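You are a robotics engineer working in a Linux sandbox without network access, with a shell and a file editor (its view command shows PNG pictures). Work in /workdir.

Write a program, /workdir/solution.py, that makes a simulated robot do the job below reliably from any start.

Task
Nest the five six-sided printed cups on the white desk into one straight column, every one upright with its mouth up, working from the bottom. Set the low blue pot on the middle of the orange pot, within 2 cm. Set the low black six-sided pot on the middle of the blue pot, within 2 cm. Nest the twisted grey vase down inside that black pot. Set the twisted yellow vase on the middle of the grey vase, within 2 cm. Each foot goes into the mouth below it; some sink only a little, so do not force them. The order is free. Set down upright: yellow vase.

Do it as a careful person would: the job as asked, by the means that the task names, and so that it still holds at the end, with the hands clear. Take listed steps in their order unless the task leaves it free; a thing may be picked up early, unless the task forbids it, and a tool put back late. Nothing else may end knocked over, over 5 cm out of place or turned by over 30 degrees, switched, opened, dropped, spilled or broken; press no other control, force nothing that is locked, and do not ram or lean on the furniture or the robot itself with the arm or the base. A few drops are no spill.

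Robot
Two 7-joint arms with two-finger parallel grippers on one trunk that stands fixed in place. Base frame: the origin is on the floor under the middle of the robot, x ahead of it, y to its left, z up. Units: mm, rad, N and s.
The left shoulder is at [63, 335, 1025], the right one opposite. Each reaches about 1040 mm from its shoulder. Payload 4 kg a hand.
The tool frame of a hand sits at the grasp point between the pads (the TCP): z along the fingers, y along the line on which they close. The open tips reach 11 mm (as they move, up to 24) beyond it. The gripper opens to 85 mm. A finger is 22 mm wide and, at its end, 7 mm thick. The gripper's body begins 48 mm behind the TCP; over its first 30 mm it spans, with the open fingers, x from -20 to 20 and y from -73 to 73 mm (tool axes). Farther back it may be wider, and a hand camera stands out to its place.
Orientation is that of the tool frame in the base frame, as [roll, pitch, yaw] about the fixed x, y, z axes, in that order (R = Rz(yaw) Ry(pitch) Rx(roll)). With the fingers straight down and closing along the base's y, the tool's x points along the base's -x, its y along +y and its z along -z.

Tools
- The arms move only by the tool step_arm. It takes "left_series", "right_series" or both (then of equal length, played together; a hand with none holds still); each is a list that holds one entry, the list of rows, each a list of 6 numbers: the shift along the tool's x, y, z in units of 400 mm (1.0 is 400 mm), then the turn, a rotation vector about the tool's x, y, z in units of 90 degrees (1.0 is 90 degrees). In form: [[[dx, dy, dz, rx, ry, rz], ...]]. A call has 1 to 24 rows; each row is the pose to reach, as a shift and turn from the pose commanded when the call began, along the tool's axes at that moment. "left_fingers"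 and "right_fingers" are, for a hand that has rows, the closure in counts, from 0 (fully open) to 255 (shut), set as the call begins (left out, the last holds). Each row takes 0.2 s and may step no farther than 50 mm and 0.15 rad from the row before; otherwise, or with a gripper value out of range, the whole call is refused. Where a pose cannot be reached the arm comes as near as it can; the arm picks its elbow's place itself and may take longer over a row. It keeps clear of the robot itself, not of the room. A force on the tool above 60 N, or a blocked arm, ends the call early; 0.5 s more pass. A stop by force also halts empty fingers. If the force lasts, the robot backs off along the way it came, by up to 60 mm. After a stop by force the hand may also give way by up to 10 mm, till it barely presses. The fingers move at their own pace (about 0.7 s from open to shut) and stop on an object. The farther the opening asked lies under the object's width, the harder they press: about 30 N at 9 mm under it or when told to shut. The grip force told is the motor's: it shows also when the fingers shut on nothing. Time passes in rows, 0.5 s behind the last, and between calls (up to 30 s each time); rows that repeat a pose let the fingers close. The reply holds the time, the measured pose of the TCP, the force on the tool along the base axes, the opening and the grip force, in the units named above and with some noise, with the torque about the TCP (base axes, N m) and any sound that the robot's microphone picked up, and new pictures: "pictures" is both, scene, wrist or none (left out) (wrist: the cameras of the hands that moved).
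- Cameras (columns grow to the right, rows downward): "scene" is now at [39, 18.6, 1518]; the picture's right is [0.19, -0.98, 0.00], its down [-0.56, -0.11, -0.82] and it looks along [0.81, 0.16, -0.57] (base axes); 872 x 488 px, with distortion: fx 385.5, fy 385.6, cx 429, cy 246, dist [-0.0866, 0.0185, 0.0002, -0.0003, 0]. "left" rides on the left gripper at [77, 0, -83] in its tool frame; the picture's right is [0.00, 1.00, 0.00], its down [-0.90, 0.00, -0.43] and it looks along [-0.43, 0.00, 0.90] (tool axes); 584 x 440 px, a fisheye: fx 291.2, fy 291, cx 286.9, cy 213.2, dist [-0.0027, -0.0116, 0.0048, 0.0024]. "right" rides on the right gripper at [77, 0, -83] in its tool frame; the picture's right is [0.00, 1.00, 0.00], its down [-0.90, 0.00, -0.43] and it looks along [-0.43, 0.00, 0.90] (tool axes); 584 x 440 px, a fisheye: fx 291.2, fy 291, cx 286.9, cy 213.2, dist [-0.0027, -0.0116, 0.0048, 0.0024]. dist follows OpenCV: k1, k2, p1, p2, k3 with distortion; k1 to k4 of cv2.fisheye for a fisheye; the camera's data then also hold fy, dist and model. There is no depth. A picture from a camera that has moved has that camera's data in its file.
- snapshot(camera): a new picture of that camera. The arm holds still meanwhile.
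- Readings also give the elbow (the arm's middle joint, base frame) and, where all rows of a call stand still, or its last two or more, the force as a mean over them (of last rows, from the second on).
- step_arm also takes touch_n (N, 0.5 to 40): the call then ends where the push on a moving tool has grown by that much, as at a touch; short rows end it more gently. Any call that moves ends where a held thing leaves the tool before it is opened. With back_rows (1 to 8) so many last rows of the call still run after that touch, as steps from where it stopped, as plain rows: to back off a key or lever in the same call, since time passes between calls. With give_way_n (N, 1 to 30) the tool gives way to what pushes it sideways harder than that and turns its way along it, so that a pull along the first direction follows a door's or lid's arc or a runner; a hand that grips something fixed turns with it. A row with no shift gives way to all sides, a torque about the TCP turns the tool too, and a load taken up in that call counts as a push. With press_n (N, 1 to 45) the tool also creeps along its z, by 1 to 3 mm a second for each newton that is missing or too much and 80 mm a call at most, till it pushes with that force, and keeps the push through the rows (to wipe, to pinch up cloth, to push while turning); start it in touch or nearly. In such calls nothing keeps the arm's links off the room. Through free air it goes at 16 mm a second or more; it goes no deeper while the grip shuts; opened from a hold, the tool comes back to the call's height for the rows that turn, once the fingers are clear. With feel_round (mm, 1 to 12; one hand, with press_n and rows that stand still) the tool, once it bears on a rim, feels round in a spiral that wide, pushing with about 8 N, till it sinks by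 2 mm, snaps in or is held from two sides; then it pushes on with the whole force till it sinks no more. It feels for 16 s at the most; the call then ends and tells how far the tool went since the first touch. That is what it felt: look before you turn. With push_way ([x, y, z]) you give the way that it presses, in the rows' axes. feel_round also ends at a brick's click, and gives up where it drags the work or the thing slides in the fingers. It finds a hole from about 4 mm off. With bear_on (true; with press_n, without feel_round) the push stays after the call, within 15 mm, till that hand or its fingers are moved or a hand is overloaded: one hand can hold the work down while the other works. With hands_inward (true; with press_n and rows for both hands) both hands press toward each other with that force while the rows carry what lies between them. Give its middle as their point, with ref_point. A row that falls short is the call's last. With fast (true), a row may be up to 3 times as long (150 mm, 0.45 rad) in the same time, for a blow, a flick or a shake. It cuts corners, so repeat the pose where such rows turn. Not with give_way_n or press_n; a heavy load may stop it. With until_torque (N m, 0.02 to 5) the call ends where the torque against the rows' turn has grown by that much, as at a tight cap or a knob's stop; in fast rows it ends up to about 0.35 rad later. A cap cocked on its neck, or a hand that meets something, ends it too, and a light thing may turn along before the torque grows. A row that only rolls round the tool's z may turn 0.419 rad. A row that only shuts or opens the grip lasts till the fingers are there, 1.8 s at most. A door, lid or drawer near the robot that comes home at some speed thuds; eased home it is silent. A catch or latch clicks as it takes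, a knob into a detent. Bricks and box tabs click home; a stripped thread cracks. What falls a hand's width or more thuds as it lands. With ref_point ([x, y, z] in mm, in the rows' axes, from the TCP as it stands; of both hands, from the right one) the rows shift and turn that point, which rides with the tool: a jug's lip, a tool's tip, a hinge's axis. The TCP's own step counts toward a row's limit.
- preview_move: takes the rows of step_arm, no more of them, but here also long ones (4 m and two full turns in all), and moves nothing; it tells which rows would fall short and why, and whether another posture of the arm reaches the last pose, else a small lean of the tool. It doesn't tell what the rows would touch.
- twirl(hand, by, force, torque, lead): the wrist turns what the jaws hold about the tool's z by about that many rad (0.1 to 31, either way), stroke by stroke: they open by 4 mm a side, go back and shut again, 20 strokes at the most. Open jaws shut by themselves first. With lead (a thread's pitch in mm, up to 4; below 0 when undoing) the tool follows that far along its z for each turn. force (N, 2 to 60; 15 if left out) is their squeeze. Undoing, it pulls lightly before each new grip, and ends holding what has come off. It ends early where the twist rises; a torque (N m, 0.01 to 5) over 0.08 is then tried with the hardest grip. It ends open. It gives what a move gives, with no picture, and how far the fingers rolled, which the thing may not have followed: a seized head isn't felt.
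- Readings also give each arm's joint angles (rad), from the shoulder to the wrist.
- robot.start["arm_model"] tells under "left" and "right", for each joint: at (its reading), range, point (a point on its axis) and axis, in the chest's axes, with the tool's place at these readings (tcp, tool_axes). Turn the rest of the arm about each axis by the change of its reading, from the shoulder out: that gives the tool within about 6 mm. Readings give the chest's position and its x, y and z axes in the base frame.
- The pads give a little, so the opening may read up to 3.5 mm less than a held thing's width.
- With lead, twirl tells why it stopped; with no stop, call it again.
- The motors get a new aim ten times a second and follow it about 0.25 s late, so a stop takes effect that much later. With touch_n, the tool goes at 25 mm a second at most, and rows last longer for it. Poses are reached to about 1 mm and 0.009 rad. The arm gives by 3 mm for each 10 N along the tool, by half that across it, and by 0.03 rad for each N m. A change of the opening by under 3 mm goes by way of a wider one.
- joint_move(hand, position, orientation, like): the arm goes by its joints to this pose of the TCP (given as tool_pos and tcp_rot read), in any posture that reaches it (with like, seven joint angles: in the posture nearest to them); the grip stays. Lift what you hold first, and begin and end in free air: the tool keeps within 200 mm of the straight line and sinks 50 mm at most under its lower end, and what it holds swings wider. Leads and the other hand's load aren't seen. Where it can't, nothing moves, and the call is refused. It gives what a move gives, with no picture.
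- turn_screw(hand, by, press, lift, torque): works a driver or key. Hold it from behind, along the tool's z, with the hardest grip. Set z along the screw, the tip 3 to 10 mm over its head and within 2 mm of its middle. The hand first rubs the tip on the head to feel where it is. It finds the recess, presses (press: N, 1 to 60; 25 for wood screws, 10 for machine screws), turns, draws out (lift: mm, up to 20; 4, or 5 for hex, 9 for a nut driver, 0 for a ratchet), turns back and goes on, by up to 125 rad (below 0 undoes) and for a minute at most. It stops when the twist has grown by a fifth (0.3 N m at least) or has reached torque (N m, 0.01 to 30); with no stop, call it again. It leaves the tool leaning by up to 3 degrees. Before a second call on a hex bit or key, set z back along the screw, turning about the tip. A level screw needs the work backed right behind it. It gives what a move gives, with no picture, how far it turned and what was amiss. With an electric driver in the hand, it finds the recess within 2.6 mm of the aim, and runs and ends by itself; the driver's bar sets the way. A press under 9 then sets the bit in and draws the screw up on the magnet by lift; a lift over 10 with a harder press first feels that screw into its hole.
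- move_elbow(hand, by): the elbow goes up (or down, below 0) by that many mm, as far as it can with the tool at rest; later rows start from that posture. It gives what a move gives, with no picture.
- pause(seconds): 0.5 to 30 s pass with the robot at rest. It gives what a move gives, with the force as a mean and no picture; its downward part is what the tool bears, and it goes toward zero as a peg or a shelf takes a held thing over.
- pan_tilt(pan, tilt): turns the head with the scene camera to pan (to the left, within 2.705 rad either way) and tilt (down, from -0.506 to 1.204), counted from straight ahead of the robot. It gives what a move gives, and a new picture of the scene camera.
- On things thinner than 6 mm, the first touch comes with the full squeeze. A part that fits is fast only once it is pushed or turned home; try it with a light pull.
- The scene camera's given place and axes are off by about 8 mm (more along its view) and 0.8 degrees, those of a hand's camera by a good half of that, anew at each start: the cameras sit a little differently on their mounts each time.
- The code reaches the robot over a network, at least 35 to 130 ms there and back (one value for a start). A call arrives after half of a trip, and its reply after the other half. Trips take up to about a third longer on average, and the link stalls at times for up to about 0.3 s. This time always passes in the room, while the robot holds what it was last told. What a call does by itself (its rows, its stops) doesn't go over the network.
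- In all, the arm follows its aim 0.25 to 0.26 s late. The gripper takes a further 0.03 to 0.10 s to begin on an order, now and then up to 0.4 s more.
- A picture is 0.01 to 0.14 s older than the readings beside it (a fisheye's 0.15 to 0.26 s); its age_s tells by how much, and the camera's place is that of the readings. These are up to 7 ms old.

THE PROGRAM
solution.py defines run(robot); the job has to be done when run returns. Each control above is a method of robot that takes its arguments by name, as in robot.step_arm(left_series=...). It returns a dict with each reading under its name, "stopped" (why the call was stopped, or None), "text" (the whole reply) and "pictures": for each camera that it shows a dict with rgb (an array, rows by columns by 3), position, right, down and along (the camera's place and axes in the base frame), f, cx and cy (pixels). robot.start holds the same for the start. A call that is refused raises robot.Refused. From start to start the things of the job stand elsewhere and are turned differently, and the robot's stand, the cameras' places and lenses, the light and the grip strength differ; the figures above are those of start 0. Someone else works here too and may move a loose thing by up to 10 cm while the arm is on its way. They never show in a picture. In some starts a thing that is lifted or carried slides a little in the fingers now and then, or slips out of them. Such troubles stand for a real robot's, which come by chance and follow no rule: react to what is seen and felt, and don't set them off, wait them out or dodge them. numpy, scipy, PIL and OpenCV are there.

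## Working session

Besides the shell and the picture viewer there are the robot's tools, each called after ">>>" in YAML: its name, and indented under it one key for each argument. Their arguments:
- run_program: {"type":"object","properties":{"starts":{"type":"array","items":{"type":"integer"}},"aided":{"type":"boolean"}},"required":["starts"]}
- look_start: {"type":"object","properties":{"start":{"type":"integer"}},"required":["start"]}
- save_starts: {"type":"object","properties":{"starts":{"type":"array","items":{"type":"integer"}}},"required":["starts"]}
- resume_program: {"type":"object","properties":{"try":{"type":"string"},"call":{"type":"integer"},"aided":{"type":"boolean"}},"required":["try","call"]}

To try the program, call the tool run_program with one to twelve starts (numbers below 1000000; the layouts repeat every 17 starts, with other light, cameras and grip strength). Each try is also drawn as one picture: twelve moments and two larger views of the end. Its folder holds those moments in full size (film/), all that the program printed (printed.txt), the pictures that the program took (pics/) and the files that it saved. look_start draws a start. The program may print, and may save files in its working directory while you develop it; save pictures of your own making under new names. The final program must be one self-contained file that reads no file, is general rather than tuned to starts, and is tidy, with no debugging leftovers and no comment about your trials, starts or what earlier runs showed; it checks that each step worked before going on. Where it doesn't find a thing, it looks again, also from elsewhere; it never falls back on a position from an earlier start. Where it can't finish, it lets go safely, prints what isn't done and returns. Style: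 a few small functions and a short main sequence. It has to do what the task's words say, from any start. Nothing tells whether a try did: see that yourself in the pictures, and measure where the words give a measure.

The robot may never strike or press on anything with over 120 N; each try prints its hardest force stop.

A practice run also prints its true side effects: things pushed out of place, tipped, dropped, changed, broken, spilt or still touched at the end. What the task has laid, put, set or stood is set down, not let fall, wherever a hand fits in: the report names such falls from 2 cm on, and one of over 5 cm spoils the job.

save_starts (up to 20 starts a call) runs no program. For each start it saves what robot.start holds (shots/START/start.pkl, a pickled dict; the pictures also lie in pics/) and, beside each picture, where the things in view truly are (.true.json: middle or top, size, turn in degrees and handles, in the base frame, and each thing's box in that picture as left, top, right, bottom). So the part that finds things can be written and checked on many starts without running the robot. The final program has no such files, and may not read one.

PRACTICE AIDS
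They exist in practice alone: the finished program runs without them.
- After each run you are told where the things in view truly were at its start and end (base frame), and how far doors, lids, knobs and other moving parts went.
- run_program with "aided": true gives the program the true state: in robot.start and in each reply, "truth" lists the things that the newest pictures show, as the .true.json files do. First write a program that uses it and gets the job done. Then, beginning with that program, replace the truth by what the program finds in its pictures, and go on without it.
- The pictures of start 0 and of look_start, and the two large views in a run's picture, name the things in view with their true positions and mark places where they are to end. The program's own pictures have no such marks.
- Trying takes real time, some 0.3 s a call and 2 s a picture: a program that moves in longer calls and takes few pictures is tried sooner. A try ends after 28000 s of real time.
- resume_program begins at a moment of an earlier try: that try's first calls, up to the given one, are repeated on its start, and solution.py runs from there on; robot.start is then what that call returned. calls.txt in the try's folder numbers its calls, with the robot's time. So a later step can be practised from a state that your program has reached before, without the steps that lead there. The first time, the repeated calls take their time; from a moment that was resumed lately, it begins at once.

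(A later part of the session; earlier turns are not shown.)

```bash
cd /workdir; ls; ls runs | tail -20; wc -l src/*.py dev/*.py; cat src/10_head.py src/20_vision.py
```

```text
dev
pics
runs
shots
solution.py
src
start0
008_start0
008_start9
009_start0
009_start9
010_start0
010_start21
011_start201
011_start202
011_start203
011_start204
011_start205
011_start206
012_start201
012_start202
012_start203
012_start204
013_start205
013_start206
013_start207
013_start208
   46 src/10_head.py
  258 src/20_vision.py
  109 src/30_arm.py
   64 src/40_plan.py
  260 src/50_job.py
  102 dev/a1.py
   70 dev/a2.py
   43 dev/a3.py
   39 dev/a4.py
   44 dev/ahead.py
   39 dev/base.py
  130 dev/bundle.py
    9 dev/calls.py
   38 dev/cam.py
   28 dev/e1.py
   25 dev/ev.py
   32 dev/fing.py
   37 dev/lib.py
   90 dev/mock.py
   11 dev/mont.py
   55 dev/proxy.py
    7 dev/s1.py
   31 dev/t1.py
   22 dev/t2.py
   33 dev/t3.py
   11 dev/t4.py
   13 dev/t5.py
   17 dev/t6.py
   21 dev/t7.py
    8 dev/t8.py
   26 dev/x1.py
    7 dev/x2.py
   29 dev/x3.py
 1754 total
"""Nest five printed cups into one column: orange, blue, black, grey, yellow."""
import cv2
import numpy as np
from scipy.ndimage import maximum_filter1d
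from scipy.spatial.transform import Rotation

UP = np.array([0.0, 0.0, 1.0])
DESK = 790.0
RNG = np.random.default_rng(0)


# ---------------------------------------------------------------- poses (4 x 4, mm)

def shift(x, y, z):
    return moved(np.eye(4), [x, y, z, 0, 0, 0])


def turn(axis, angle):
    return moved(np.eye(4), np.r_[0, 0, 0, angle * np.eye(3)['xyz'.index(axis)]])


def moved(pose, steps):
    """The pose shifted and turned about its own origin, along the base axes."""
    steps = np.asarray(steps, float)
    out = np.zeros(steps.shape[:-1] + (4, 4)) + pose
    out[..., :3, :3] = Rotation.from_rotvec(steps[..., 3:]).as_matrix() @ pose[:3, :3]
    out[..., :3, 3] += steps[..., :3]
    return out


def offset(pose, by):
    return moved(pose, np.r_[by, 0, 0, 0])


def carry(poses, points):
    return points @ np.swapaxes(poses[..., :3, :3], -1, -2) + poses[..., None, :3, 3]


def place(pose):
    return pose[..., :3, 3]


def tilt(pose):
    return np.degrees(np.arccos(np.clip(pose[2, 2], -1, 1)))


# ---------------------------------------------------------------- seeing

SURE = 0.33                                        # the least score at which a cup counts as seen
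RESTING = np.array([4, 4, 0, 0, 0, 0.35])          # doubt (mm, rad) about a cup that stands level
LYING = np.array([4, 4, 0, 0.2, 0.2, 0.2])         # ... about one that lies on the desk
LOOSE = np.array([3, 3, 3, 0.08, 0.08, 0.12])      # ... about one that was seen just before


class View:
    """One picture, with the camera's pose and maps of its edges and colours."""

    def __init__(self, picture, pose=None):
        self.lens = picture
        self.pose = camera_pose(picture) if pose is None else pose
        self.rgb = picture['rgb'].astype(np.float32)
        self.maps = {}

    def project(self, points):
        x, y, z = np.moveaxis((points - place(self.pose)) @ self.pose[:3, :3], -1, 0).astype(np.float32)
        k, r = [float(v) for v in self.lens['dist']], np.hypot(x, y) + 1e-6
        if self.lens['model'] == 'fisheye':
            t = np.arctan2(r, z)
            q = t * t
            bent = t * (1 + q * (k[0] + q * (k[1] + q * (k[2] + q * k[3]))))
        else:
            t = np.minimum(r / np.maximum(z, 1), 3)
            bent = t * (1 + t * t * (k[0] + t * t * k[1]))
        return np.stack([self.lens['cx'] + self.lens['f'] * bent * x / r,
                         self.lens['cy'] + self.lens['fy'] * bent * y / r], -1)

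    def edges(self, pixels, blur):
        """Edge strength times (cos, sin) of twice the edge's direction, blurred by so many pixels."""
        if 'edges' not in self.maps:
            self.maps['edges'] = thin_edges(self.rgb)
        sigma = 1.4 ** round(np.log(max(2 * blur, 1.0)) / np.log(1.4))
        if sigma not in self.maps:
            self.maps[sigma] = cv2.GaussianBlur(self.maps['edges'], (0, 0), sigma) * np.float32(2.5 * sigma)
        return sample(self.maps[sigma], 2 * pixels + 0.5)

    def colour(self, pixels, name):
        if name not in self.maps:
            self.maps.update(colour_maps(self.rgb))
        return sample(self.maps[name], pixels)


def camera_pose(picture):
    pose = np.eye(4)
    pose[:3] = np.stack([picture[k] for k in ('right', 'down', 'along', 'position')], 1)
    return pose


def sample(image, pixels):
    return cv2.remap(image, pixels.astype(np.float32), None, cv2.INTER_LINEAR)


def thin_edges(rgb):
    big = cv2.GaussianBlur(cv2.resize(rgb, None, fx=2, fy=2, interpolation=cv2.INTER_CUBIC), (0, 0), 1.0)
    gx, gy = cv2.Sobel(big, -1, 1, 0, scale=0.25), cv2.Sobel(big, -1, 0, 1, scale=0.25)
    mean = np.full((1, 3), 1 / 3, np.float32)
    size, angle = cv2.cartToPolar(cv2.transform(gx * gx - gy * gy, mean), cv2.transform(2 * gx * gy, mean))
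    size = np.sqrt(size)
    across = np.dstack([np.cos(angle / 2), np.sin(angle / 2)])
    grid = np.dstack(np.meshgrid(*(np.arange(n, dtype=np.float32) for n in size.shape[::-1])))
    ridge = (size >= sample(size, grid + across)) & (size > sample(size, grid - across))
    weight = ridge * size ** 2 / (size ** 2 + 16)
    return np.dstack([weight * np.cos(angle), weight * np.sin(angle)])


def colour_maps(rgb):
    """How well each pixel fits each cup's colour, judged against the white of the desk."""
    def within(value, low, high, soft):
        return np.clip(np.minimum(value - low, high - value) / soft + 0.5, 0, 1)

    rgb = cv2.GaussianBlur(rgb, (0, 0), 0.7)
    pixels = rgb[::4, ::4].reshape(-1, 3)
    level = pixels.min(1)
    white = np.median(pixels[level >= np.percentile(level, 80)], 0)
    hue, saturation, value = cv2.split(cv2.cvtColor(rgb / white, cv2.COLOR_RGB2HSV))
    vivid, plain = within(saturation, 0.35, 2, 0.2), within(saturation * value, -1, 0.13, 0.06)
    return {'orange': vivid * within(hue, 3, 31, 6) * within(value, 0.15, 9, 0.1),
            'yellow': vivid * within(hue, 34, 66, 6) * within(value, 0.12, 9, 0.1),
            'blue': vivid * within(hue, 205, 245, 10) * within(saturation * value, 0.06, 9, 0.04),
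            'black': plain * within(value, -1, 0.42, 0.2),
            'grey': plain * within(value, 0.1, 0.8, 0.1),
            'desk': plain * within(value, 0.7, 9, 0.2)}


def edge_match(view, vertices, first, second, weight, blur):
    """For each set of vertices, how well the picture's edges follow the segments between them."""
    pixels = view.project(vertices)
    a, b = pixels[:, first], pixels[:, second]
    scale = view.lens['f'] / np.linalg.norm(vertices[0].mean(0) - place(view.pose))
    seen = view.edges((a + b) / 2, blur * scale)
    dx, dy = np.moveaxis(b - a, -1, 0)
    along = (seen[..., 0] * (dy * dy - dx * dx) - seen[..., 1] * 2 * dx * dy) / (dx * dx + dy * dy + 1e-6)
    return (np.minimum(along, 1) * weight).sum(-1) / weight.sum(-1)


def refine(match, pose, spread, blur=1.5, rounds=14, count=160):
    """Cross-entropy search for the pose near this one that matches best, ever more sharply."""
    spread = np.maximum(spread, 1e-6)
    mean, cover = np.zeros(6), np.eye(6)
    for width in np.geomspace(blur, min(blur, 0.3), rounds):
        tries = mean + RNG.normal(size=(count, 6)) @ np.linalg.cholesky(cover).T
        scores = match(moved(pose, tries * spread), width) - 0.002 * (tries ** 2).sum(1)
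        best = tries[np.argsort(-scores)[:count // 8]]
        cover = 0.3 * cover + 0.7 * (best - mean).T @ (best - mean) / len(best)
        mean = best.mean(0)
    pose = moved(pose, mean * spread)
    return pose, float(match(pose[None], 0.5)[0])


class Cup:
    """A tapered cup. Its frame sits in the middle of its mouth, with z pointing out of it."""
    ANGLES = np.arange(48) * np.pi / 24
    FIRST = np.r_[0:204, 205:217]
    SECOND = np.r_[np.roll(np.arange(192).reshape(4, 48), -1, 1).ravel(), 193:205, 206:218]

    def __init__(self, name, height, mouth, foot, sink, lobes=0, twist=0.0):
        self.name, self.height, self.mouth, self.foot = name, height, mouth, foot
        self.sink, self.lobes, self.slope = sink, lobes, (foot - mouth) / height
        self.outline = np.concatenate([self.ring(mouth, 0), self.ring(mouth - 2.9, 0),
                                       self.ring(foot - 2.6, 3.3 - height, twist), self.ring(foot, -height, twist)])
        self.standing = shift(0, 0, DESK + height)
        self.lying = shift(height / 2, 0, DESK + mouth - 1) @ turn('y', np.arctan2(1, -self.slope))
        self.upturned = shift(0, 0, DESK) @ turn('y', np.pi)
        self.pose, self.lost = None, False

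    def ring(self, radius, z, twist=0.0):
        a = self.ANGLES
        if self.lobes:
            radius = radius * (1 + 0.062 * np.cos(self.lobes * a - twist))
        else:
            radius = radius * np.cos(np.pi / 6) / np.cos(a % (np.pi / 3) - np.pi / 6)
        return np.stack(np.broadcast_arrays(radius * np.cos(a), radius * np.sin(a), z), -1)

    def gap(self, points, slack=0):
        """Distance of these points from the cup, taken as so much wider."""
        x, y, z = np.moveaxis(carry(np.linalg.inv(self.pose), points), -1, 0)
        return np.hypot(np.maximum(np.hypot(x, y) - self.mouth - slack, 0),
                        np.maximum(np.maximum(z, -z - self.height), 0))

    def facing(self, view, poses):
        """The camera's place in the cup's frame, and how each strip of the wall faces it."""
        eye = np.einsum('kij,ki->kj', poses[:, :3, :3], place(view.pose) - place(poses))
        normals = np.c_[np.cos(self.ANGLES), np.sin(self.ANGLES), np.full(48, self.slope)]
        return eye, (eye @ normals.T - self.mouth) / np.linalg.norm(eye, axis=1, keepdims=True)

    def flanks(self, eye):
        """Points down the two sides of the silhouette, and how plainly these show."""
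        half = np.arccos(np.clip((self.mouth - self.slope * eye[:, 2:]) / np.hypot(eye[:, :1], eye[:, 1:2]), -1, 1))
        angles = np.arctan2(eye[:, 1:2], eye[:, :1]) + half * [1, -1]
        normals = np.stack([np.cos(angles), np.sin(angles)], -1)
        ends = [ring[(normals @ ring[:, :2].T).argmax(-1)] for ring in (self.outline[:48], self.outline[144:])]
        return np.linspace(*ends, 13, axis=2).reshape(-1, 26, 3), np.sin(half) ** 2

    def edge_match(self, view, poses, blur):
        """Match of the rim's two edges and of what shows of the floor, the foot and the sides."""
        eye, facing = self.facing(view, poses)
        flanks, plain = self.flanks(eye)
        above, below = eye[:, 2:] > 0, eye[:, 2:] < -self.height
        floor = self.outline[96:144]
        share = (-floor[0, 2] / np.maximum(eye[:, 2] - floor[0, 2], 1))[:, None, None]
        through = np.linalg.norm(floor[:, :2] + share * (eye[:, None, :2] - floor[:, :2]), axis=-1)
        weight = np.concatenate([above | (facing > 0), above.repeat(48, 1), 0.6 * (above & (through < 0.84 * self.mouth)),
                                 0.6 * (below | (facing > 0.1)), plain.repeat(24, 1)], 1) + 1e-6
        vertices = np.concatenate([carry(poses, self.outline), carry(poses, flanks)], 1)
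        return edge_match(view, vertices, self.FIRST, self.SECOND, weight, blur)

    def colour_match(self, view, poses):
        """Share of the cup's colour inside its silhouette, lessened by the share just outside."""
        eye, facing = self.facing(view, poses)
        down = np.clip(0.5 + 2.5 * facing * np.sign(eye[:, 2:] + self.height / 2), 0, 1)[:, ::2, None]
        shares = []
        for grow in (-0.5 * self.foot, -6, 7):
            top, bottom = self.ring(self.mouth + grow, 0.6 * grow), self.ring(self.foot + grow, -self.height - 0.6 * grow)
            points = top[::2] + down * (bottom - top)[::2]
            shares.append(view.colour(view.project(carry(poses, points)), self.name).mean(1))
        return (shares[0] + shares[1]) / 2 - 0.5 * shares[2]


def in_batches(match, poses, *more):
    return np.concatenate([[]] + [match(poses[i:i + 2000], *more) for i in range(0, len(poses), 2000)])


def find(cup, view, poses, spread):
    """The best fit of the cup that starts from one of these poses, and a score that needs both edges and colour."""
    def match(tries, blur):
        return cup.edge_match(view, tries, blur) + 0.4 * cup.colour_match(view, tries)

    colour = in_batches(lambda tries: cup.colour_match(view, tries), poses)
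    poses = poses[colour > max(0.2, min(0.45, 0.6 * colour.max(initial=0)))]
    rough, best = in_batches(match, poses, 3.0), (None, 0.0)
    for _ in range(4):
        if rough.max(initial=0) <= 0 or best[1] > 0.55:
            break
        start = poses[rough.argmax()]
        rough[(np.linalg.norm(place(poses) - place(start), axis=1) < 20) & (poses[:, :3, 2] @ start[:3, 2] > 0.8)] = 0
        pose, _ = refine(match, start, spread, blur=2.5, rounds=7, count=300)
        pose, edges = refine(lambda tries, blur: cup.edge_match(view, tries, blur), pose,
                             np.minimum(spread, [1, 1, 1, 0.03, 0.03, 0.05]), blur=1.0)
        score = edges * float(np.clip(0.3 + 1.2 * cup.colour_match(view, pose[None])[0], 0, 1))
        best = max(best, (pose, score), key=lambda fit: fit[1])
    return best


def find_fallen(cup, view, middle):
    """The best fit of the cup about this place, be it standing, lying or upside down."""
    spots = grid(shift(*middle[:2], 0), (200, 200), 7)
    spots = spots[view.colour(view.project(carry(spots, UP[None] * (DESK + 33))), cup.name)[:, 0] > 0.3]
    lying = [turn('z', a) @ cup.lying for a in Cup.ANGLES[::3]]
    return max((find(cup, view, np.concatenate([spots @ way for way in ways]), spread)
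                for ways, spread in (([cup.standing], RESTING), (lying, LYING), ([cup.upturned], RESTING))),
               key=lambda fit: fit[1])


def agree(cup, pose, views):
    """The cup as the nearest view shows it about this pose, and how well the best two views agree on it."""
    fits = [find(cup, view, grid(pose, (20, 20), 4), RESTING) for view in views]
    seen = [(np.linalg.norm(place(view.pose) - place(pose)), i) for i, view in enumerate(views) if fits[i][1] > SURE]
    return fits[min(seen)[1]][0] if seen else None, np.mean(sorted(score for _, score in fits)[-2:])


def find_standing(cup, views):
    """Where on the desk the views agree that the cup stands, or None."""
    poses = grid(shift(780, -50, 0) @ cup.standing, (280, 650), 7)
    middles = carry(poses, UP[None] * -cup.height / 2)
    poses = poses[sum(view.colour(view.project(middles), cup.name)[:, 0] > 0.15 for view in views) >= 2]
    best = None, SURE
    for view in views:
        pose, score = find(cup, view, poses, RESTING)
        if score > SURE:
            best = max(best, agree(cup, pose, views), key=lambda fit: fit[1])
        if best[1] > 0.5:
            break
    return best[0]


def grid(pose, reach, step):
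    """Copies of the pose on a level grid around it."""
    x, y = np.meshgrid(np.arange(-reach[0], reach[0] + 1, step), np.arange(-reach[1], reach[1] + 1, step))
    return moved(pose, np.c_[x.ravel(), y.ravel(), np.zeros((x.size, 4))])


def fit_fingers(picture, mount):
    """The hand camera's true place on the tool, from the edges of the open fingers."""
    lines = np.array([[(-11, 42.6, -26), (-11, 42.6, 4)], [(-5, 42.6, 9.8), (5, 42.6, 9.8)],
                      [(7.7, 43, 10.7), (7.7, 49, 10.7)], [(11.2, 43.5, -26), (11.2, 43.5, 4)],
                      [(11.2, 48.7, -26), (11.2, 48.7, 4)], [(11.2, 52, -26), (11.2, 52, -8)],
                      [(11.2, 44, -28.1), (11.2, 48.5, -28.1)]])
    points = np.concatenate([np.linspace(a, b, 9) for a, b in np.concatenate([lines, lines * [1, -1, 1]])])
    first = np.flatnonzero(np.arange(len(points)) % 9 < 8)
    view = View(picture, np.eye(4))
    tool, score = refine(lambda p, blur: edge_match(view, carry(p, points), first, first + 1, np.ones(len(first)), blur),
                         np.linalg.inv(mount), [5, 5, 5, 0, 0, 0.008], blur=3, rounds=20, count=600)
    return np.linalg.inv(tool), score
```

```bash
cd /workdir; cat src/30_arm.py src/40_plan.py
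```

```text
# ---------------------------------------------------------------- the arms

class Trouble(Exception):
    """A step did not work."""


def hand(towards, lean):
    """Tool axes with the fingers leaning from straight down towards a heading, camera on top."""
    return turn('z', towards) @ turn('y', -lean) @ turn('x', np.pi)


def heading(tools):
    return np.arctan2(tools[..., 0, 1], -tools[..., 1, 1])


def leaning(tools):
    return np.arctan2(tools[..., 2, 0], -tools[..., 2, 2])


def between(start, end, step):
    """Evenly spaced poses from start to end, within a row's limits."""
    change = np.r_[place(end) - place(start), Rotation.from_matrix(end[:3, :3] @ start[:3, :3].T).as_rotvec()]
    count = int(max(np.linalg.norm(change[:3]) / step, np.linalg.norm(change[3:]) / min(0.13, 0.025 * step))) + 1
    return list(moved(start, np.outer(np.arange(1, count + 1) / count, change)))


class Arm:
    def __init__(self, robot, side):
        self.robot, self.side, self.sign = robot, side, 1 if side == 'left' else -1
        self.shoulder = np.array(robot.start['arm_model'][side]['point'][1]) + robot.start['chest position']
        self.rest = shift(500, 450 * self.sign, 1100) @ hand(-0.45 * self.sign, 0.9)
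        self.read(robot.start)
        self.aim = self.pose
        self.mount = np.linalg.inv(self.pose) @ camera_pose(robot.start['pictures'][side])
        self.mount_score = 0.0
        self.cup = self.hold = None

    def read(self, reply):
        self.pose = shift(*reply[self.side + '_tool_pos'])
        self.pose[:3, :3] = Rotation.from_euler('xyz', reply[self.side + '_tcp_rot']).as_matrix()
        self.opening = reply[self.side + '_opening']

    def play(self, rows, **options):
        """One call through these tool poses. Tells why it was stopped, if it was."""
        steps = np.linalg.inv(self.aim) @ np.array(rows)
        series = np.c_[place(steps) / 400, Rotation.from_matrix(steps[:, :3, :3]).as_rotvec() / (np.pi / 2)]
        reply = self.robot.step_arm(**{self.side + '_series': [series.tolist()]}, **options)
        self.read(reply)
        miss = place(self.pose) - place(rows[-1])
        if reply['stopped'] or np.linalg.norm(miss) > 4:
            self.aim = self.pose
            return reply['stopped'] or ('it fell short' if np.linalg.norm(miss) > 12 else None)
        self.aim = offset(self.pose, -0.75 * miss)
        return None

    def rows(self, poses, step):
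        rows = []
        for pose in poses:
            rows += between(rows[-1] if rows else self.aim, pose, step)
        return rows

    def move(self, *poses, step=40):
        rows = self.rows(poses, step) + [poses[-1]]
        for i in range(0, len(rows), 24):
            stopped = self.play(rows[i:i + 24])
            if stopped:
                raise Trouble(f'the {self.side} arm stopped: {stopped}')

    def feel(self, poses, step, force):
        """Move through these poses until a light touch. Tells whether there was one."""
        rows = self.rows(poses, step)
        return any(self.play(rows[i:i + 24], touch_n=force) for i in range(0, len(rows), 24))

    def fingers(self, counts):
        self.play([self.aim] * 3, **{self.side + '_fingers': counts})

    def look(self):
        picture = self.robot.snapshot(camera=self.side)['pictures'][self.side]
        if self.mount_score < 0.8 and self.opening > 84:
            mount, score = fit_fingers(picture, self.mount)
            if score > max(self.mount_score, 0.5):
                self.mount, self.mount_score = mount, score
        return View(picture, self.pose @ self.mount)

    def unfold(self):
        """Turn the camera to the far side of the hand, the way that the wrist allows."""
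        self.move(shift(420, 330 * self.sign, 1150) @ hand(np.pi + 1.7 * self.sign, 0), self.rest)

    def balls(self):
        """The hand with what it holds."""
        if self.cup is None:
            return HAND
        return np.r_[HAND, np.c_[carry(self.hold, self.cup.outline[::4]), np.zeros(48)]]

    def parked(self):
        return np.linalg.norm(place(self.aim) - place(self.rest)) < 10

    def stretch(self, tools):
        """The way from the shoulder to the wrist, and its length."""
        way = place(tools) - 309.5 * tools[..., :3, 2] - self.shoulder
        return way, np.linalg.norm(way, axis=-1)

    def effort(self, tools):
        """How awkward these tool poses are for the arm; infinite where they are out of its reach."""
        out, stretch = place(tools) - self.shoulder, self.stretch(tools)[1]
        swing = np.abs(np.angle(np.exp(1j * heading(tools)) / (out[..., 0] + 1j * out[..., 1])))
        lean, roll = leaning(tools), np.abs(tools[..., 2, 1])
        cost = swing ** 2 + 2 * (lean - 0.6) ** 2 + 20 * roll ** 2 + np.exp((stretch - 685) / 15) + np.exp((340 - stretch) / 30)
        return np.where((stretch < 722) & (swing < 1.9) & (-0.6 < lean) & (lean < 1.35) & (roll < 0.4), cost, np.inf)


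# ---------------------------------------------------------------- planning

# The open hand and the forearm as balls (x, y, z, radius) in the tool frame.
HAND = np.array([(0, 48, 4, 14), (0, -48, 4, 14), (0, 55, -22, 16), (0, -55, -22, 16), (0, 52, -58, 24),
                 (0, -52, -58, 24), (0, 0, -75, 30), (0, 0, -115, 45), (0, 0, -170, 50), (0, 0, -235, 60),
                 (0, 0, -310, 70), (77, 0, -95, 35)], float)
WAYS = np.array([hand(a, lean) for a in np.radians(range(0, 360, 10)) for lean in np.radians(range(-165, 170, 10))])


def room(tools, cups, balls=HAND, slack=0):
    """The least distance of the hand from the desk and from these cups."""
    points = carry(tools, balls[:, :3])
    gaps = [points[..., 2] - DESK] + [cup.gap(points, slack) for cup in cups]
    return (np.min(gaps, 0) - balls[:, 3]).min(-1)


def burden(arm, tools, cups):
    """The cost of these tool poses, for the arm's posture and for the room around the hand."""
    cost = arm.effort(tools)
    gap = room(tools[np.isfinite(cost)], cups)
    cost[np.isfinite(cost)] += np.where(gap > 2, np.exp((15 - gap) / 6), np.inf)
    return cost


def level(pose):
    """The turn about the cup's axis that makes its y axis level."""
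    return turn('z', np.arctan2(pose[2, 1], pose[2, 0]))


def choose_grasp(arms, cup, goals, costs, others, beside_goal):
    """The arm, and its tool's pose on the cup, that best serve to take the cup to one of the goals."""
    grips = level(cup.pose) @ WAYS
    grips[:, 2, 3] = -2 if tilt(cup.pose) < 45 else np.where(grips[:, 2, 2] < 0, -15, 18 - cup.height)
    grips = grips[room(cup.pose @ grips, [cup], HAND[6:]) > 2]
    best = np.inf, None, None
    for arm in arms:
        start = burden(arm, cup.pose @ grips, others)
        for i in np.flatnonzero(np.isfinite(start)):
            cost = start[i] + np.min(costs + burden(arm, goals @ grips[i], beside_goal), initial=np.inf)
            if cost < best[0]:
                best = cost, arm, grips[i]
    return best[1:]


def choose_goal(arm, goals, costs, cups):
    """The goal for the held cup that suits the arm best."""
    costs = costs + burden(arm, goals @ np.linalg.inv(arm.hold), cups)
    if not np.isfinite(costs).any():
        raise Trouble(f'the {arm.side} arm finds no place to set the {arm.cup.name} cup down')
    return goals[costs.argmin()]


def seats(cup, base):
    """The cup's poses in the base's mouth, turned the ways in which the foot has the most play."""
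    middle = shift(*place(base.pose) + UP * (cup.height - np.mean(cup.sink)))
    yaw = np.arctan2(base.pose[1, 0], base.pose[0, 0])
    return np.array([middle @ turn('z', yaw + a) for a in np.radians(range(15, 360, 30))])


def seated(cup, base):
    x, y, z = place(cup.pose) - place(base.pose)
    return tilt(cup.pose) < 6 and np.hypot(x, y) < 10 and cup.sink[0] - 4 < cup.height - z < cup.sink[1] + 6
```

```bash
cd /workdir; cat src/50_job.py; cat dev/x3.py dev/proxy.py
```

```text
# ---------------------------------------------------------------- the job

def make_cups():
    """Bottom to top: height, radius of mouth and foot, and how deep the foot sinks into the cup below."""
    return [Cup('orange', 54.7, 38, 29.6, (0, 0)), Cup('blue', 54.7, 38, 29.6, (2, 11)),
            Cup('black', 54.7, 38, 29.6, (2, 11)), Cup('grey', 78, 31.9, 23.6, (47, 53), 6),
            Cup('yellow', 106, 31.8, 23.7, (8, 23), 8, -1.17)]


class Job:
    def __init__(self, robot):
        self.robot = robot
        self.arms = [Arm(robot, 'left'), Arm(robot, 'right')]
        self.cups = make_cups()
        self.column = []
        self.views = []

    def others(self, *cups):
        return [cup for cup in self.cups if cup.pose is not None and cup not in cups]

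    # -- looking

    def survey(self):
        """With the hands parked, see where the loose cups are and how much of the column stands."""
        scene = self.robot.pan_tilt(pan=0, tilt=0.75)['pictures']['scene']
        self.views = [View(scene)] + [arm.look() for arm in self.arms]
        for cup in self.cups[len(self.column):]:
            if not cup.lost and (cup.pose is None or agree(cup, cup.pose, self.views)[1] < SURE):
                pose = find_standing(cup, self.views)
                cup.pose, cup.lost = (cup.pose, True) if pose is None else (pose, False)
        while self.column and not self.stands(self.column[-1]):
            self.column.pop().lost = True

    def stands(self, top):
        """Whether the top of the column is still there, by the survey or else by a closer look."""
        if any(find(top, view, grid(top.pose, (20, 20), 4), RESTING)[1] > 0.42 for view in self.views):
            return True
        pose, score = find(top, self.close_view(place(top.pose)), grid(top.pose, (120, 120), 4), RESTING)
        if score > SURE:
            top.pose = pose
        return score > SURE

    def close_view(self, point):
        """A hand's picture of this point from a little way off."""
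        arm = self.arms[int(point[1] < 0)]
        x, y, _ = point - arm.shoulder
        tool = shift(*point) @ turn('z', np.arctan2(y, x)) @ shift(-150, 0, 130) @ hand(0, 0.8)
        self.travel(arm, self.lifted(arm, tool[None])[0])
        return arm.look()

    def hunt(self, cup):
        """Look over the desk for a lost cup, first where it was last."""
        points = [np.array([x, y, DESK + 40]) for x in (680, 860) for y in (280, 20, -240, -500)]
        if cup.pose is not None:
            last = np.r_[place(cup.pose)[:2], DESK + 40]
            points = [last] + sorted(points, key=lambda point: np.linalg.norm(point - last))
        for point in points:
            pose, score = find_fallen(cup, self.close_view(point), point)
            if score > 0.4:
                cup.pose, cup.lost = pose, False
                return
        raise Trouble(f'the {cup.name} cup is not to be seen')

    def spot(self, cup, view, reach, spread):
        """Look for the cup around its last place. Tells how far off it was."""
        pose, score = find(cup, view, grid(cup.pose, (reach, reach), 4), spread)
        if score < SURE:
            cup.lost = cup not in self.column
            raise Trouble(f'the {cup.name} cup is not where it was')
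        cup.pose, cup.lost, way = pose, False, place(pose) - place(cup.pose)
        return np.linalg.norm(way)

    def see_held(self, arm):
        """Look how the cup sits in the fingers."""
        view = arm.look()
        arm.cup.pose = arm.pose @ arm.hold
        self.spot(arm.cup, view, 8, LOOSE)
        arm.hold = np.linalg.inv(arm.pose) @ arm.cup.pose
        return view

    def desk_share(self, poses, radius):
        """How much of the ground under these poses looks like free desk."""
        ring = radius * np.c_[np.cos(Cup.ANGLES), np.sin(Cup.ANGLES), np.zeros(48)][::4]
        points = place(poses)[:, None] * [1, 1, 0] + UP * DESK + np.r_[ring, 0.5 * ring]
        return np.max([view.colour(view.project(points), 'desk') for view in self.views], 0).mean(1)

    # -- choosing places

    def rests(self, cup, lying=False):
        """Poses for the cup on free desk, and their costs. A lying one must be fit to be stood up next."""
        spots = grid(shift(720, 0, DESK + 30), (160, 520), 40)
        gaps = np.min([np.full(len(spots), 999)] + [other.gap(place(spots)) for other in self.others(cup)], 0)
        costs = 20 * (1 - self.desk_share(spots, 75)) + np.exp((110 - gaps) / 15)
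        costs += np.linalg.norm(place(spots) - place(cup.pose), axis=1) / 300
        turns = [turn('z', a) for a in np.radians(range(0, 360, 30))]
        ways = [a @ cup.lying @ b @ level(cup.pose).T for a in turns for b in turns] if lying else [a @ cup.standing for a in turns]
        best = np.argsort(costs)[:25]
        goals = np.array([shift(*spots[i, :2, 3], 0) @ way for i in best for way in ways])
        costs = np.repeat(costs[best], len(ways))
        if lying:
            grasps = np.array([goal @ level(goal) for goal in goals]) @ shift(0, 0, -15) @ hand(np.pi, 1.1)
            costs += np.min([burden(arm, grasps, self.others(cup)) for arm in self.arms], 0)
        return goals, costs

    def lookout(self, arm, base, seat):
        """A tool pose near the base from which the camera sees its mouth past the held cup."""
        cup = arm.cup
        above = offset(seat, UP * (np.mean(cup.sink) + 18)) @ np.linalg.inv(arm.hold)
        swing, away = (a.ravel() for a in np.meshgrid(np.linspace(-0.8, 0.8, 9), np.arange(90, 240, 10)))
        steps = np.c_[-away * np.cos(heading(above) + swing), -away * np.sin(heading(above) + swing), np.zeros((len(away), 4))]
        tools = moved(above, steps)
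        held, aim = (p - place(tools @ arm.mount) for p in (place(tools @ arm.hold), place(base.pose)))
        near, far = np.linalg.norm(held, axis=1), np.linalg.norm(aim, axis=1)
        clear = np.arccos((held * aim).sum(1) / near / far) - cup.mouth / near - base.mouth / far
        cost = away / 50 + swing ** 2 + 3 * (1 - self.desk_share(tools, 60)) + 100 * (clear < 0.03)
        cost += 10 * (room(tools, self.others(cup), arm.balls()) < 15) + 10 * np.isinf(arm.effort(tools))
        return tools[cost.argmin()]

    # -- moving

    def lifted(self, arm, tools):
        """These tool poses, raised clear of the cups and drawn within the arm's reach."""
        for _ in range(40):
            way, length = arm.stretch(tools)
            tools[:, :2, 3] -= way[:, :2] * np.maximum(1 - 715 / length, 0)[:, None]
            gap = np.minimum(room(tools, self.others(arm.cup), arm.balls(), 20), room(tools, self.column, arm.balls(), 50))
            tools[gap < 14, 2, 3] += 10
        return tools

    def travel(self, arm, goal):
        """Go there in a straight line, rising over whatever stands in the way. The other arm is parked first."""
        for other in self.arms:
            if other is not arm and not other.parked():
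                self.travel(other, other.rest)
        ends = np.array([arm.aim, goal])
        middle = shift(*place(ends).mean(0)) @ hand(heading(ends).mean(), leaning(ends).mean())
        line = self.lifted(arm, np.array([arm.aim] + arm.rows([middle, goal], 25 if arm.cup else 35)))
        line[:, 2, 3] = maximum_filter1d(line[:, 2, 3], 3)
        arm.move(*line, goal)

    def pick(self, arm, cup, grip):
        self.travel(arm, self.lifted(arm, offset(cup.pose @ grip, UP * 130)[None])[0])
        self.spot(cup, arm.look(), 24, RESTING if tilt(cup.pose) < 1 else LOOSE)
        self.travel(arm, offset(cup.pose @ grip, UP * 55))
        self.spot(cup, arm.look(), 8, LOOSE)
        grasp = cup.pose @ grip
        if arm.feel([offset(grasp, UP * 48), grasp], 5, 4):
            raise Trouble(f'the hand touched something on its way down to the {cup.name} cup')
        arm.fingers(255)
        if not 2 * cup.foot - 5 < arm.opening < 2 * cup.mouth + 5:
            raise Trouble(f'the fingers did not close on the {cup.name} cup')
        arm.cup, arm.hold = cup, np.linalg.inv(arm.pose) @ cup.pose
        arm.move(offset(arm.aim, UP * 40), step=15)
        self.see_held(arm)

    def bring(self, arm, base):
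        """Carry the held cup up to the column, see just where its mouth is, and tell the seat there."""
        way = np.inf
        for _ in range(4):
            seat = choose_goal(arm, seats(arm.cup, base), 0, self.others(arm.cup, *self.column))
            if way < 15:
                return seat
            self.travel(arm, self.lookout(arm, base, seat))
            way = self.spot(base, self.see_held(arm), 120, RESTING)
        raise Trouble(f'the {base.name} cup keeps moving')

    def insert(self, arm, base, seat):
        """Dip the near edge of the foot into the mouth, draw it to the wall, stand the cup up and lower it."""
        cup = arm.cup
        forward = turn('z', heading(seat @ np.linalg.inv(arm.hold)))

        def tool(ahead, up, lean):
            edge = shift(*place(base.pose)) @ forward @ shift(ahead - cup.foot, 0, up) @ turn('y', -lean)
            return edge @ shift(cup.foot, 0, cup.height) @ forward.T @ offset(seat, -place(seat)) @ np.linalg.inv(arm.hold)

        arm.move(tool(7, 14, 0.21), step=25)
        self.see_held(arm)
        arm.feel([tool(7, 6, 0.21), tool(7, -3.5, 0.21), tool(-2.5, -3.5, 0.21), tool(-3.5, -3.5, 0), tool(0, -3.5, 0)], 2.5, 4)
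        if tilt(arm.pose @ arm.hold) > 4:
            raise Trouble(f'the {cup.name} cup caught on the rim')
        if cup.sink[0] < 10 or not arm.feel([tool(0, 2 - cup.sink[0], 0)], 3, 4):
            arm.feel([tool(0, -cup.sink[1] - 4, 0)], 1, 3)
        if (arm.pose @ arm.hold)[2, 3] - cup.height > base.pose[2, 3] - 1.2:
            raise Trouble(f'the {cup.name} cup rests on the rim')

    def release(self, arm):
        cup, arm.cup = arm.cup, None
        cup.pose = arm.pose @ arm.hold
        arm.fingers(0)
        arm.move(offset(arm.aim, UP * 45), step=15)
        self.spot(cup, arm.look(), 12, LOOSE)

    def set_down(self, arm, goals, costs):
        tool = choose_goal(arm, goals, costs, self.others(arm.cup)) @ np.linalg.inv(arm.hold)
        self.travel(arm, offset(tool, UP * 30))
        arm.feel([offset(tool, UP * -15)], 3, 3)
        self.release(arm)

    def clear_hands(self):
        """Set down whatever is held, open the fingers and park both arms."""
        for arm in self.arms:
            if arm.cup and arm.opening > 30:
                self.set_down(arm, *self.rests(arm.cup))
            if arm.cup:
                arm.cup.pose, arm.cup.lost, arm.cup = shift(*arm.pose[:2, 3], 0) @ arm.cup.standing, True, None
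            if arm.opening < 82:
                arm.fingers(0)
            if not arm.parked():
                self.travel(arm, arm.rest)

    # -- the steps

    def nest(self, cup, base):
        """Put the cup into the top of the column, if one arm can do that. Tells whether it could."""
        arm, grip = choose_grasp(self.arms, cup, seats(cup, base), 0, self.others(cup), self.others(cup, *self.column))
        if arm:
            self.pick(arm, cup, grip)
            self.insert(arm, base, self.bring(arm, base))
            self.release(arm)
            if not seated(cup, base):
                raise Trouble(f'the {cup.name} cup does not sit straight in the {base.name} one')
            self.column.append(cup)
        return bool(arm)

    def rearrange(self, cup):
        """Stand the cup on free desk, or failing that lay it so that it can be stood up next."""
        for lying in (False, True):
            goals, costs = self.rests(cup, lying)
            arm, grip = choose_grasp(self.arms, cup, goals, costs, self.others(cup), self.others(cup))
            if arm:
                self.pick(arm, cup, grip)
                return self.set_down(arm, goals, costs)
        raise Trouble(f'the {cup.name} cup is out of reach')

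    def advance(self):
        cup = self.cups[len(self.column)]
        if cup.lost:
            self.hunt(cup)
        if not self.column and tilt(cup.pose) < 6:
            self.column.append(cup)
            self.advance()
        elif not self.column or tilt(cup.pose) > 45 or not self.nest(cup, self.column[-1]):
            self.rearrange(cup)


def run(robot):
    job = Job(robot)
    for arm in job.arms:
        arm.unfold()
    for _ in range(16):
        try:
            job.clear_hands()
            job.survey()
            if job.column == job.cups:
                return
            job.advance()
        except Trouble as trouble:
            print(trouble)

# scenario: lay two cups down first, then do the job
import random
_survey0 = Job.survey
_DONE = []
def _survey(job):
    _survey0(job)
    if _DONE: return
    _DONE.append(1)
    rng = random.SystemRandom()
    for cup in rng.sample(job.cups[1:], 2):
        try:
            spots = grid(shift(760, -80, DESK + 30), (100, 380), 20)
            gaps = np.min([o.gap(place(spots)) for o in job.others(cup)], 0)
            spots = spots[(job.desk_share(spots, 60) > 0.97) & (gaps > 75)]
            for _ in range(30):
                s = spots[rng.randrange(len(spots))]; h = rng.uniform(-np.pi, np.pi)
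                goals = np.array([shift(*s[:2, 3], 0) @ turn('z', h) @ cup.lying @ turn('z', a) @ level(cup.pose).T for a in np.radians(range(0, 360, 10))])
                arm, grip = choose_grasp(job.arms, cup, goals, 0, job.others(cup), job.others(cup))
                if arm: break
            note('LAY', cup.name, s[:2, 3], round(np.degrees(h)))
            job.pick(arm, cup, grip)
            job.set_down(arm, goals, 0)
        except Trouble as t: pass
        job.clear_hands()
    _survey0(job)
    for c in job.cups:
        if tilt(c.pose) > 30: c.lost = True
Job.survey = _survey


import pickle, sys, time
EV = []
def note(*a):
    EV.append((len(PROXY.log), PROXY.t) + a)
class Proxy:
    def __init__(s, robot):
        s.robot, s.start, s.log, s.truth, s.t = robot, robot.start, [], robot.start.get('truth'), 0
    def __getattr__(s, name):
        def call(**kw):
            r = getattr(s.robot, name)(**kw)
            s.last = r
            if r.get('truth'): s.truth = r['truth']
            s.t = r.get('t', s.t)
            s.log.append(dict(call=name, kw=kw, reply=r, fn=[f for f in (sys._getframe(i).f_code.co_name for i in range(1, 4))]))
            return r
        return call

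def _wrap(cls, name, after):
    f = getattr(cls, name)
    def g(self, *a, **k):
        r = f(self, *a, **k)
        after(self, r, *a, **k)
        return r
    setattr(cls, name, g)
_find = find
LAST = [None]
def find(cup, view, poses, spread):
    LAST[0] = _find(cup, view, poses, spread)
    return LAST[0]
_spot = Job.spot
def spot(self, cup, view, *a, **k):
    before = cup.pose
    try: return _spot(self, cup, view, *a, **k)
    finally: note('spot', sys._getframe(1).f_code.co_name, cup.name, before, LAST[0][0], LAST[0][1], view.pose, PROXY.truth)
Job.spot = spot
_wrap(Job, 'survey', lambda j, r: note('survey', len(j.column), {c.name: c.pose for c in j.cups}, PROXY.truth))
_wrap(Job, 'insert', lambda j, r, arm, base, seat: note('insert', arm.cup.name + ' rel%.0f' % (np.degrees(np.arctan2(*(np.linalg.inv(base.pose) @ arm.pose @ arm.hold)[1::-1, 0])) % 60), arm.side, arm.pose @ arm.hold, base.pose, arm.cup.height, PROXY.last[arm.side + '_force'], PROXY.last['stopped']))
_ff = find_fallen
def find_fallen(cup, view, middle):
    r = _ff(cup, view, middle)
    note('spot', 'hunt', cup.name, shift(*middle), r[0], r[1], view.pose, PROXY.truth)
    return r
_tinit = Trouble.__init__
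def _ti(self, *a):
    _tinit(self, *a); note('trouble', *a)
Trouble.__init__ = _ti

_run = run
def run(robot):
    global PROXY
    PROXY = Proxy(robot)
    try: _run(PROXY)
    finally: pickle.dump(dict(start=robot.start, log=PROXY.log, ev=EV), open('log.pkl', 'wb'))
```

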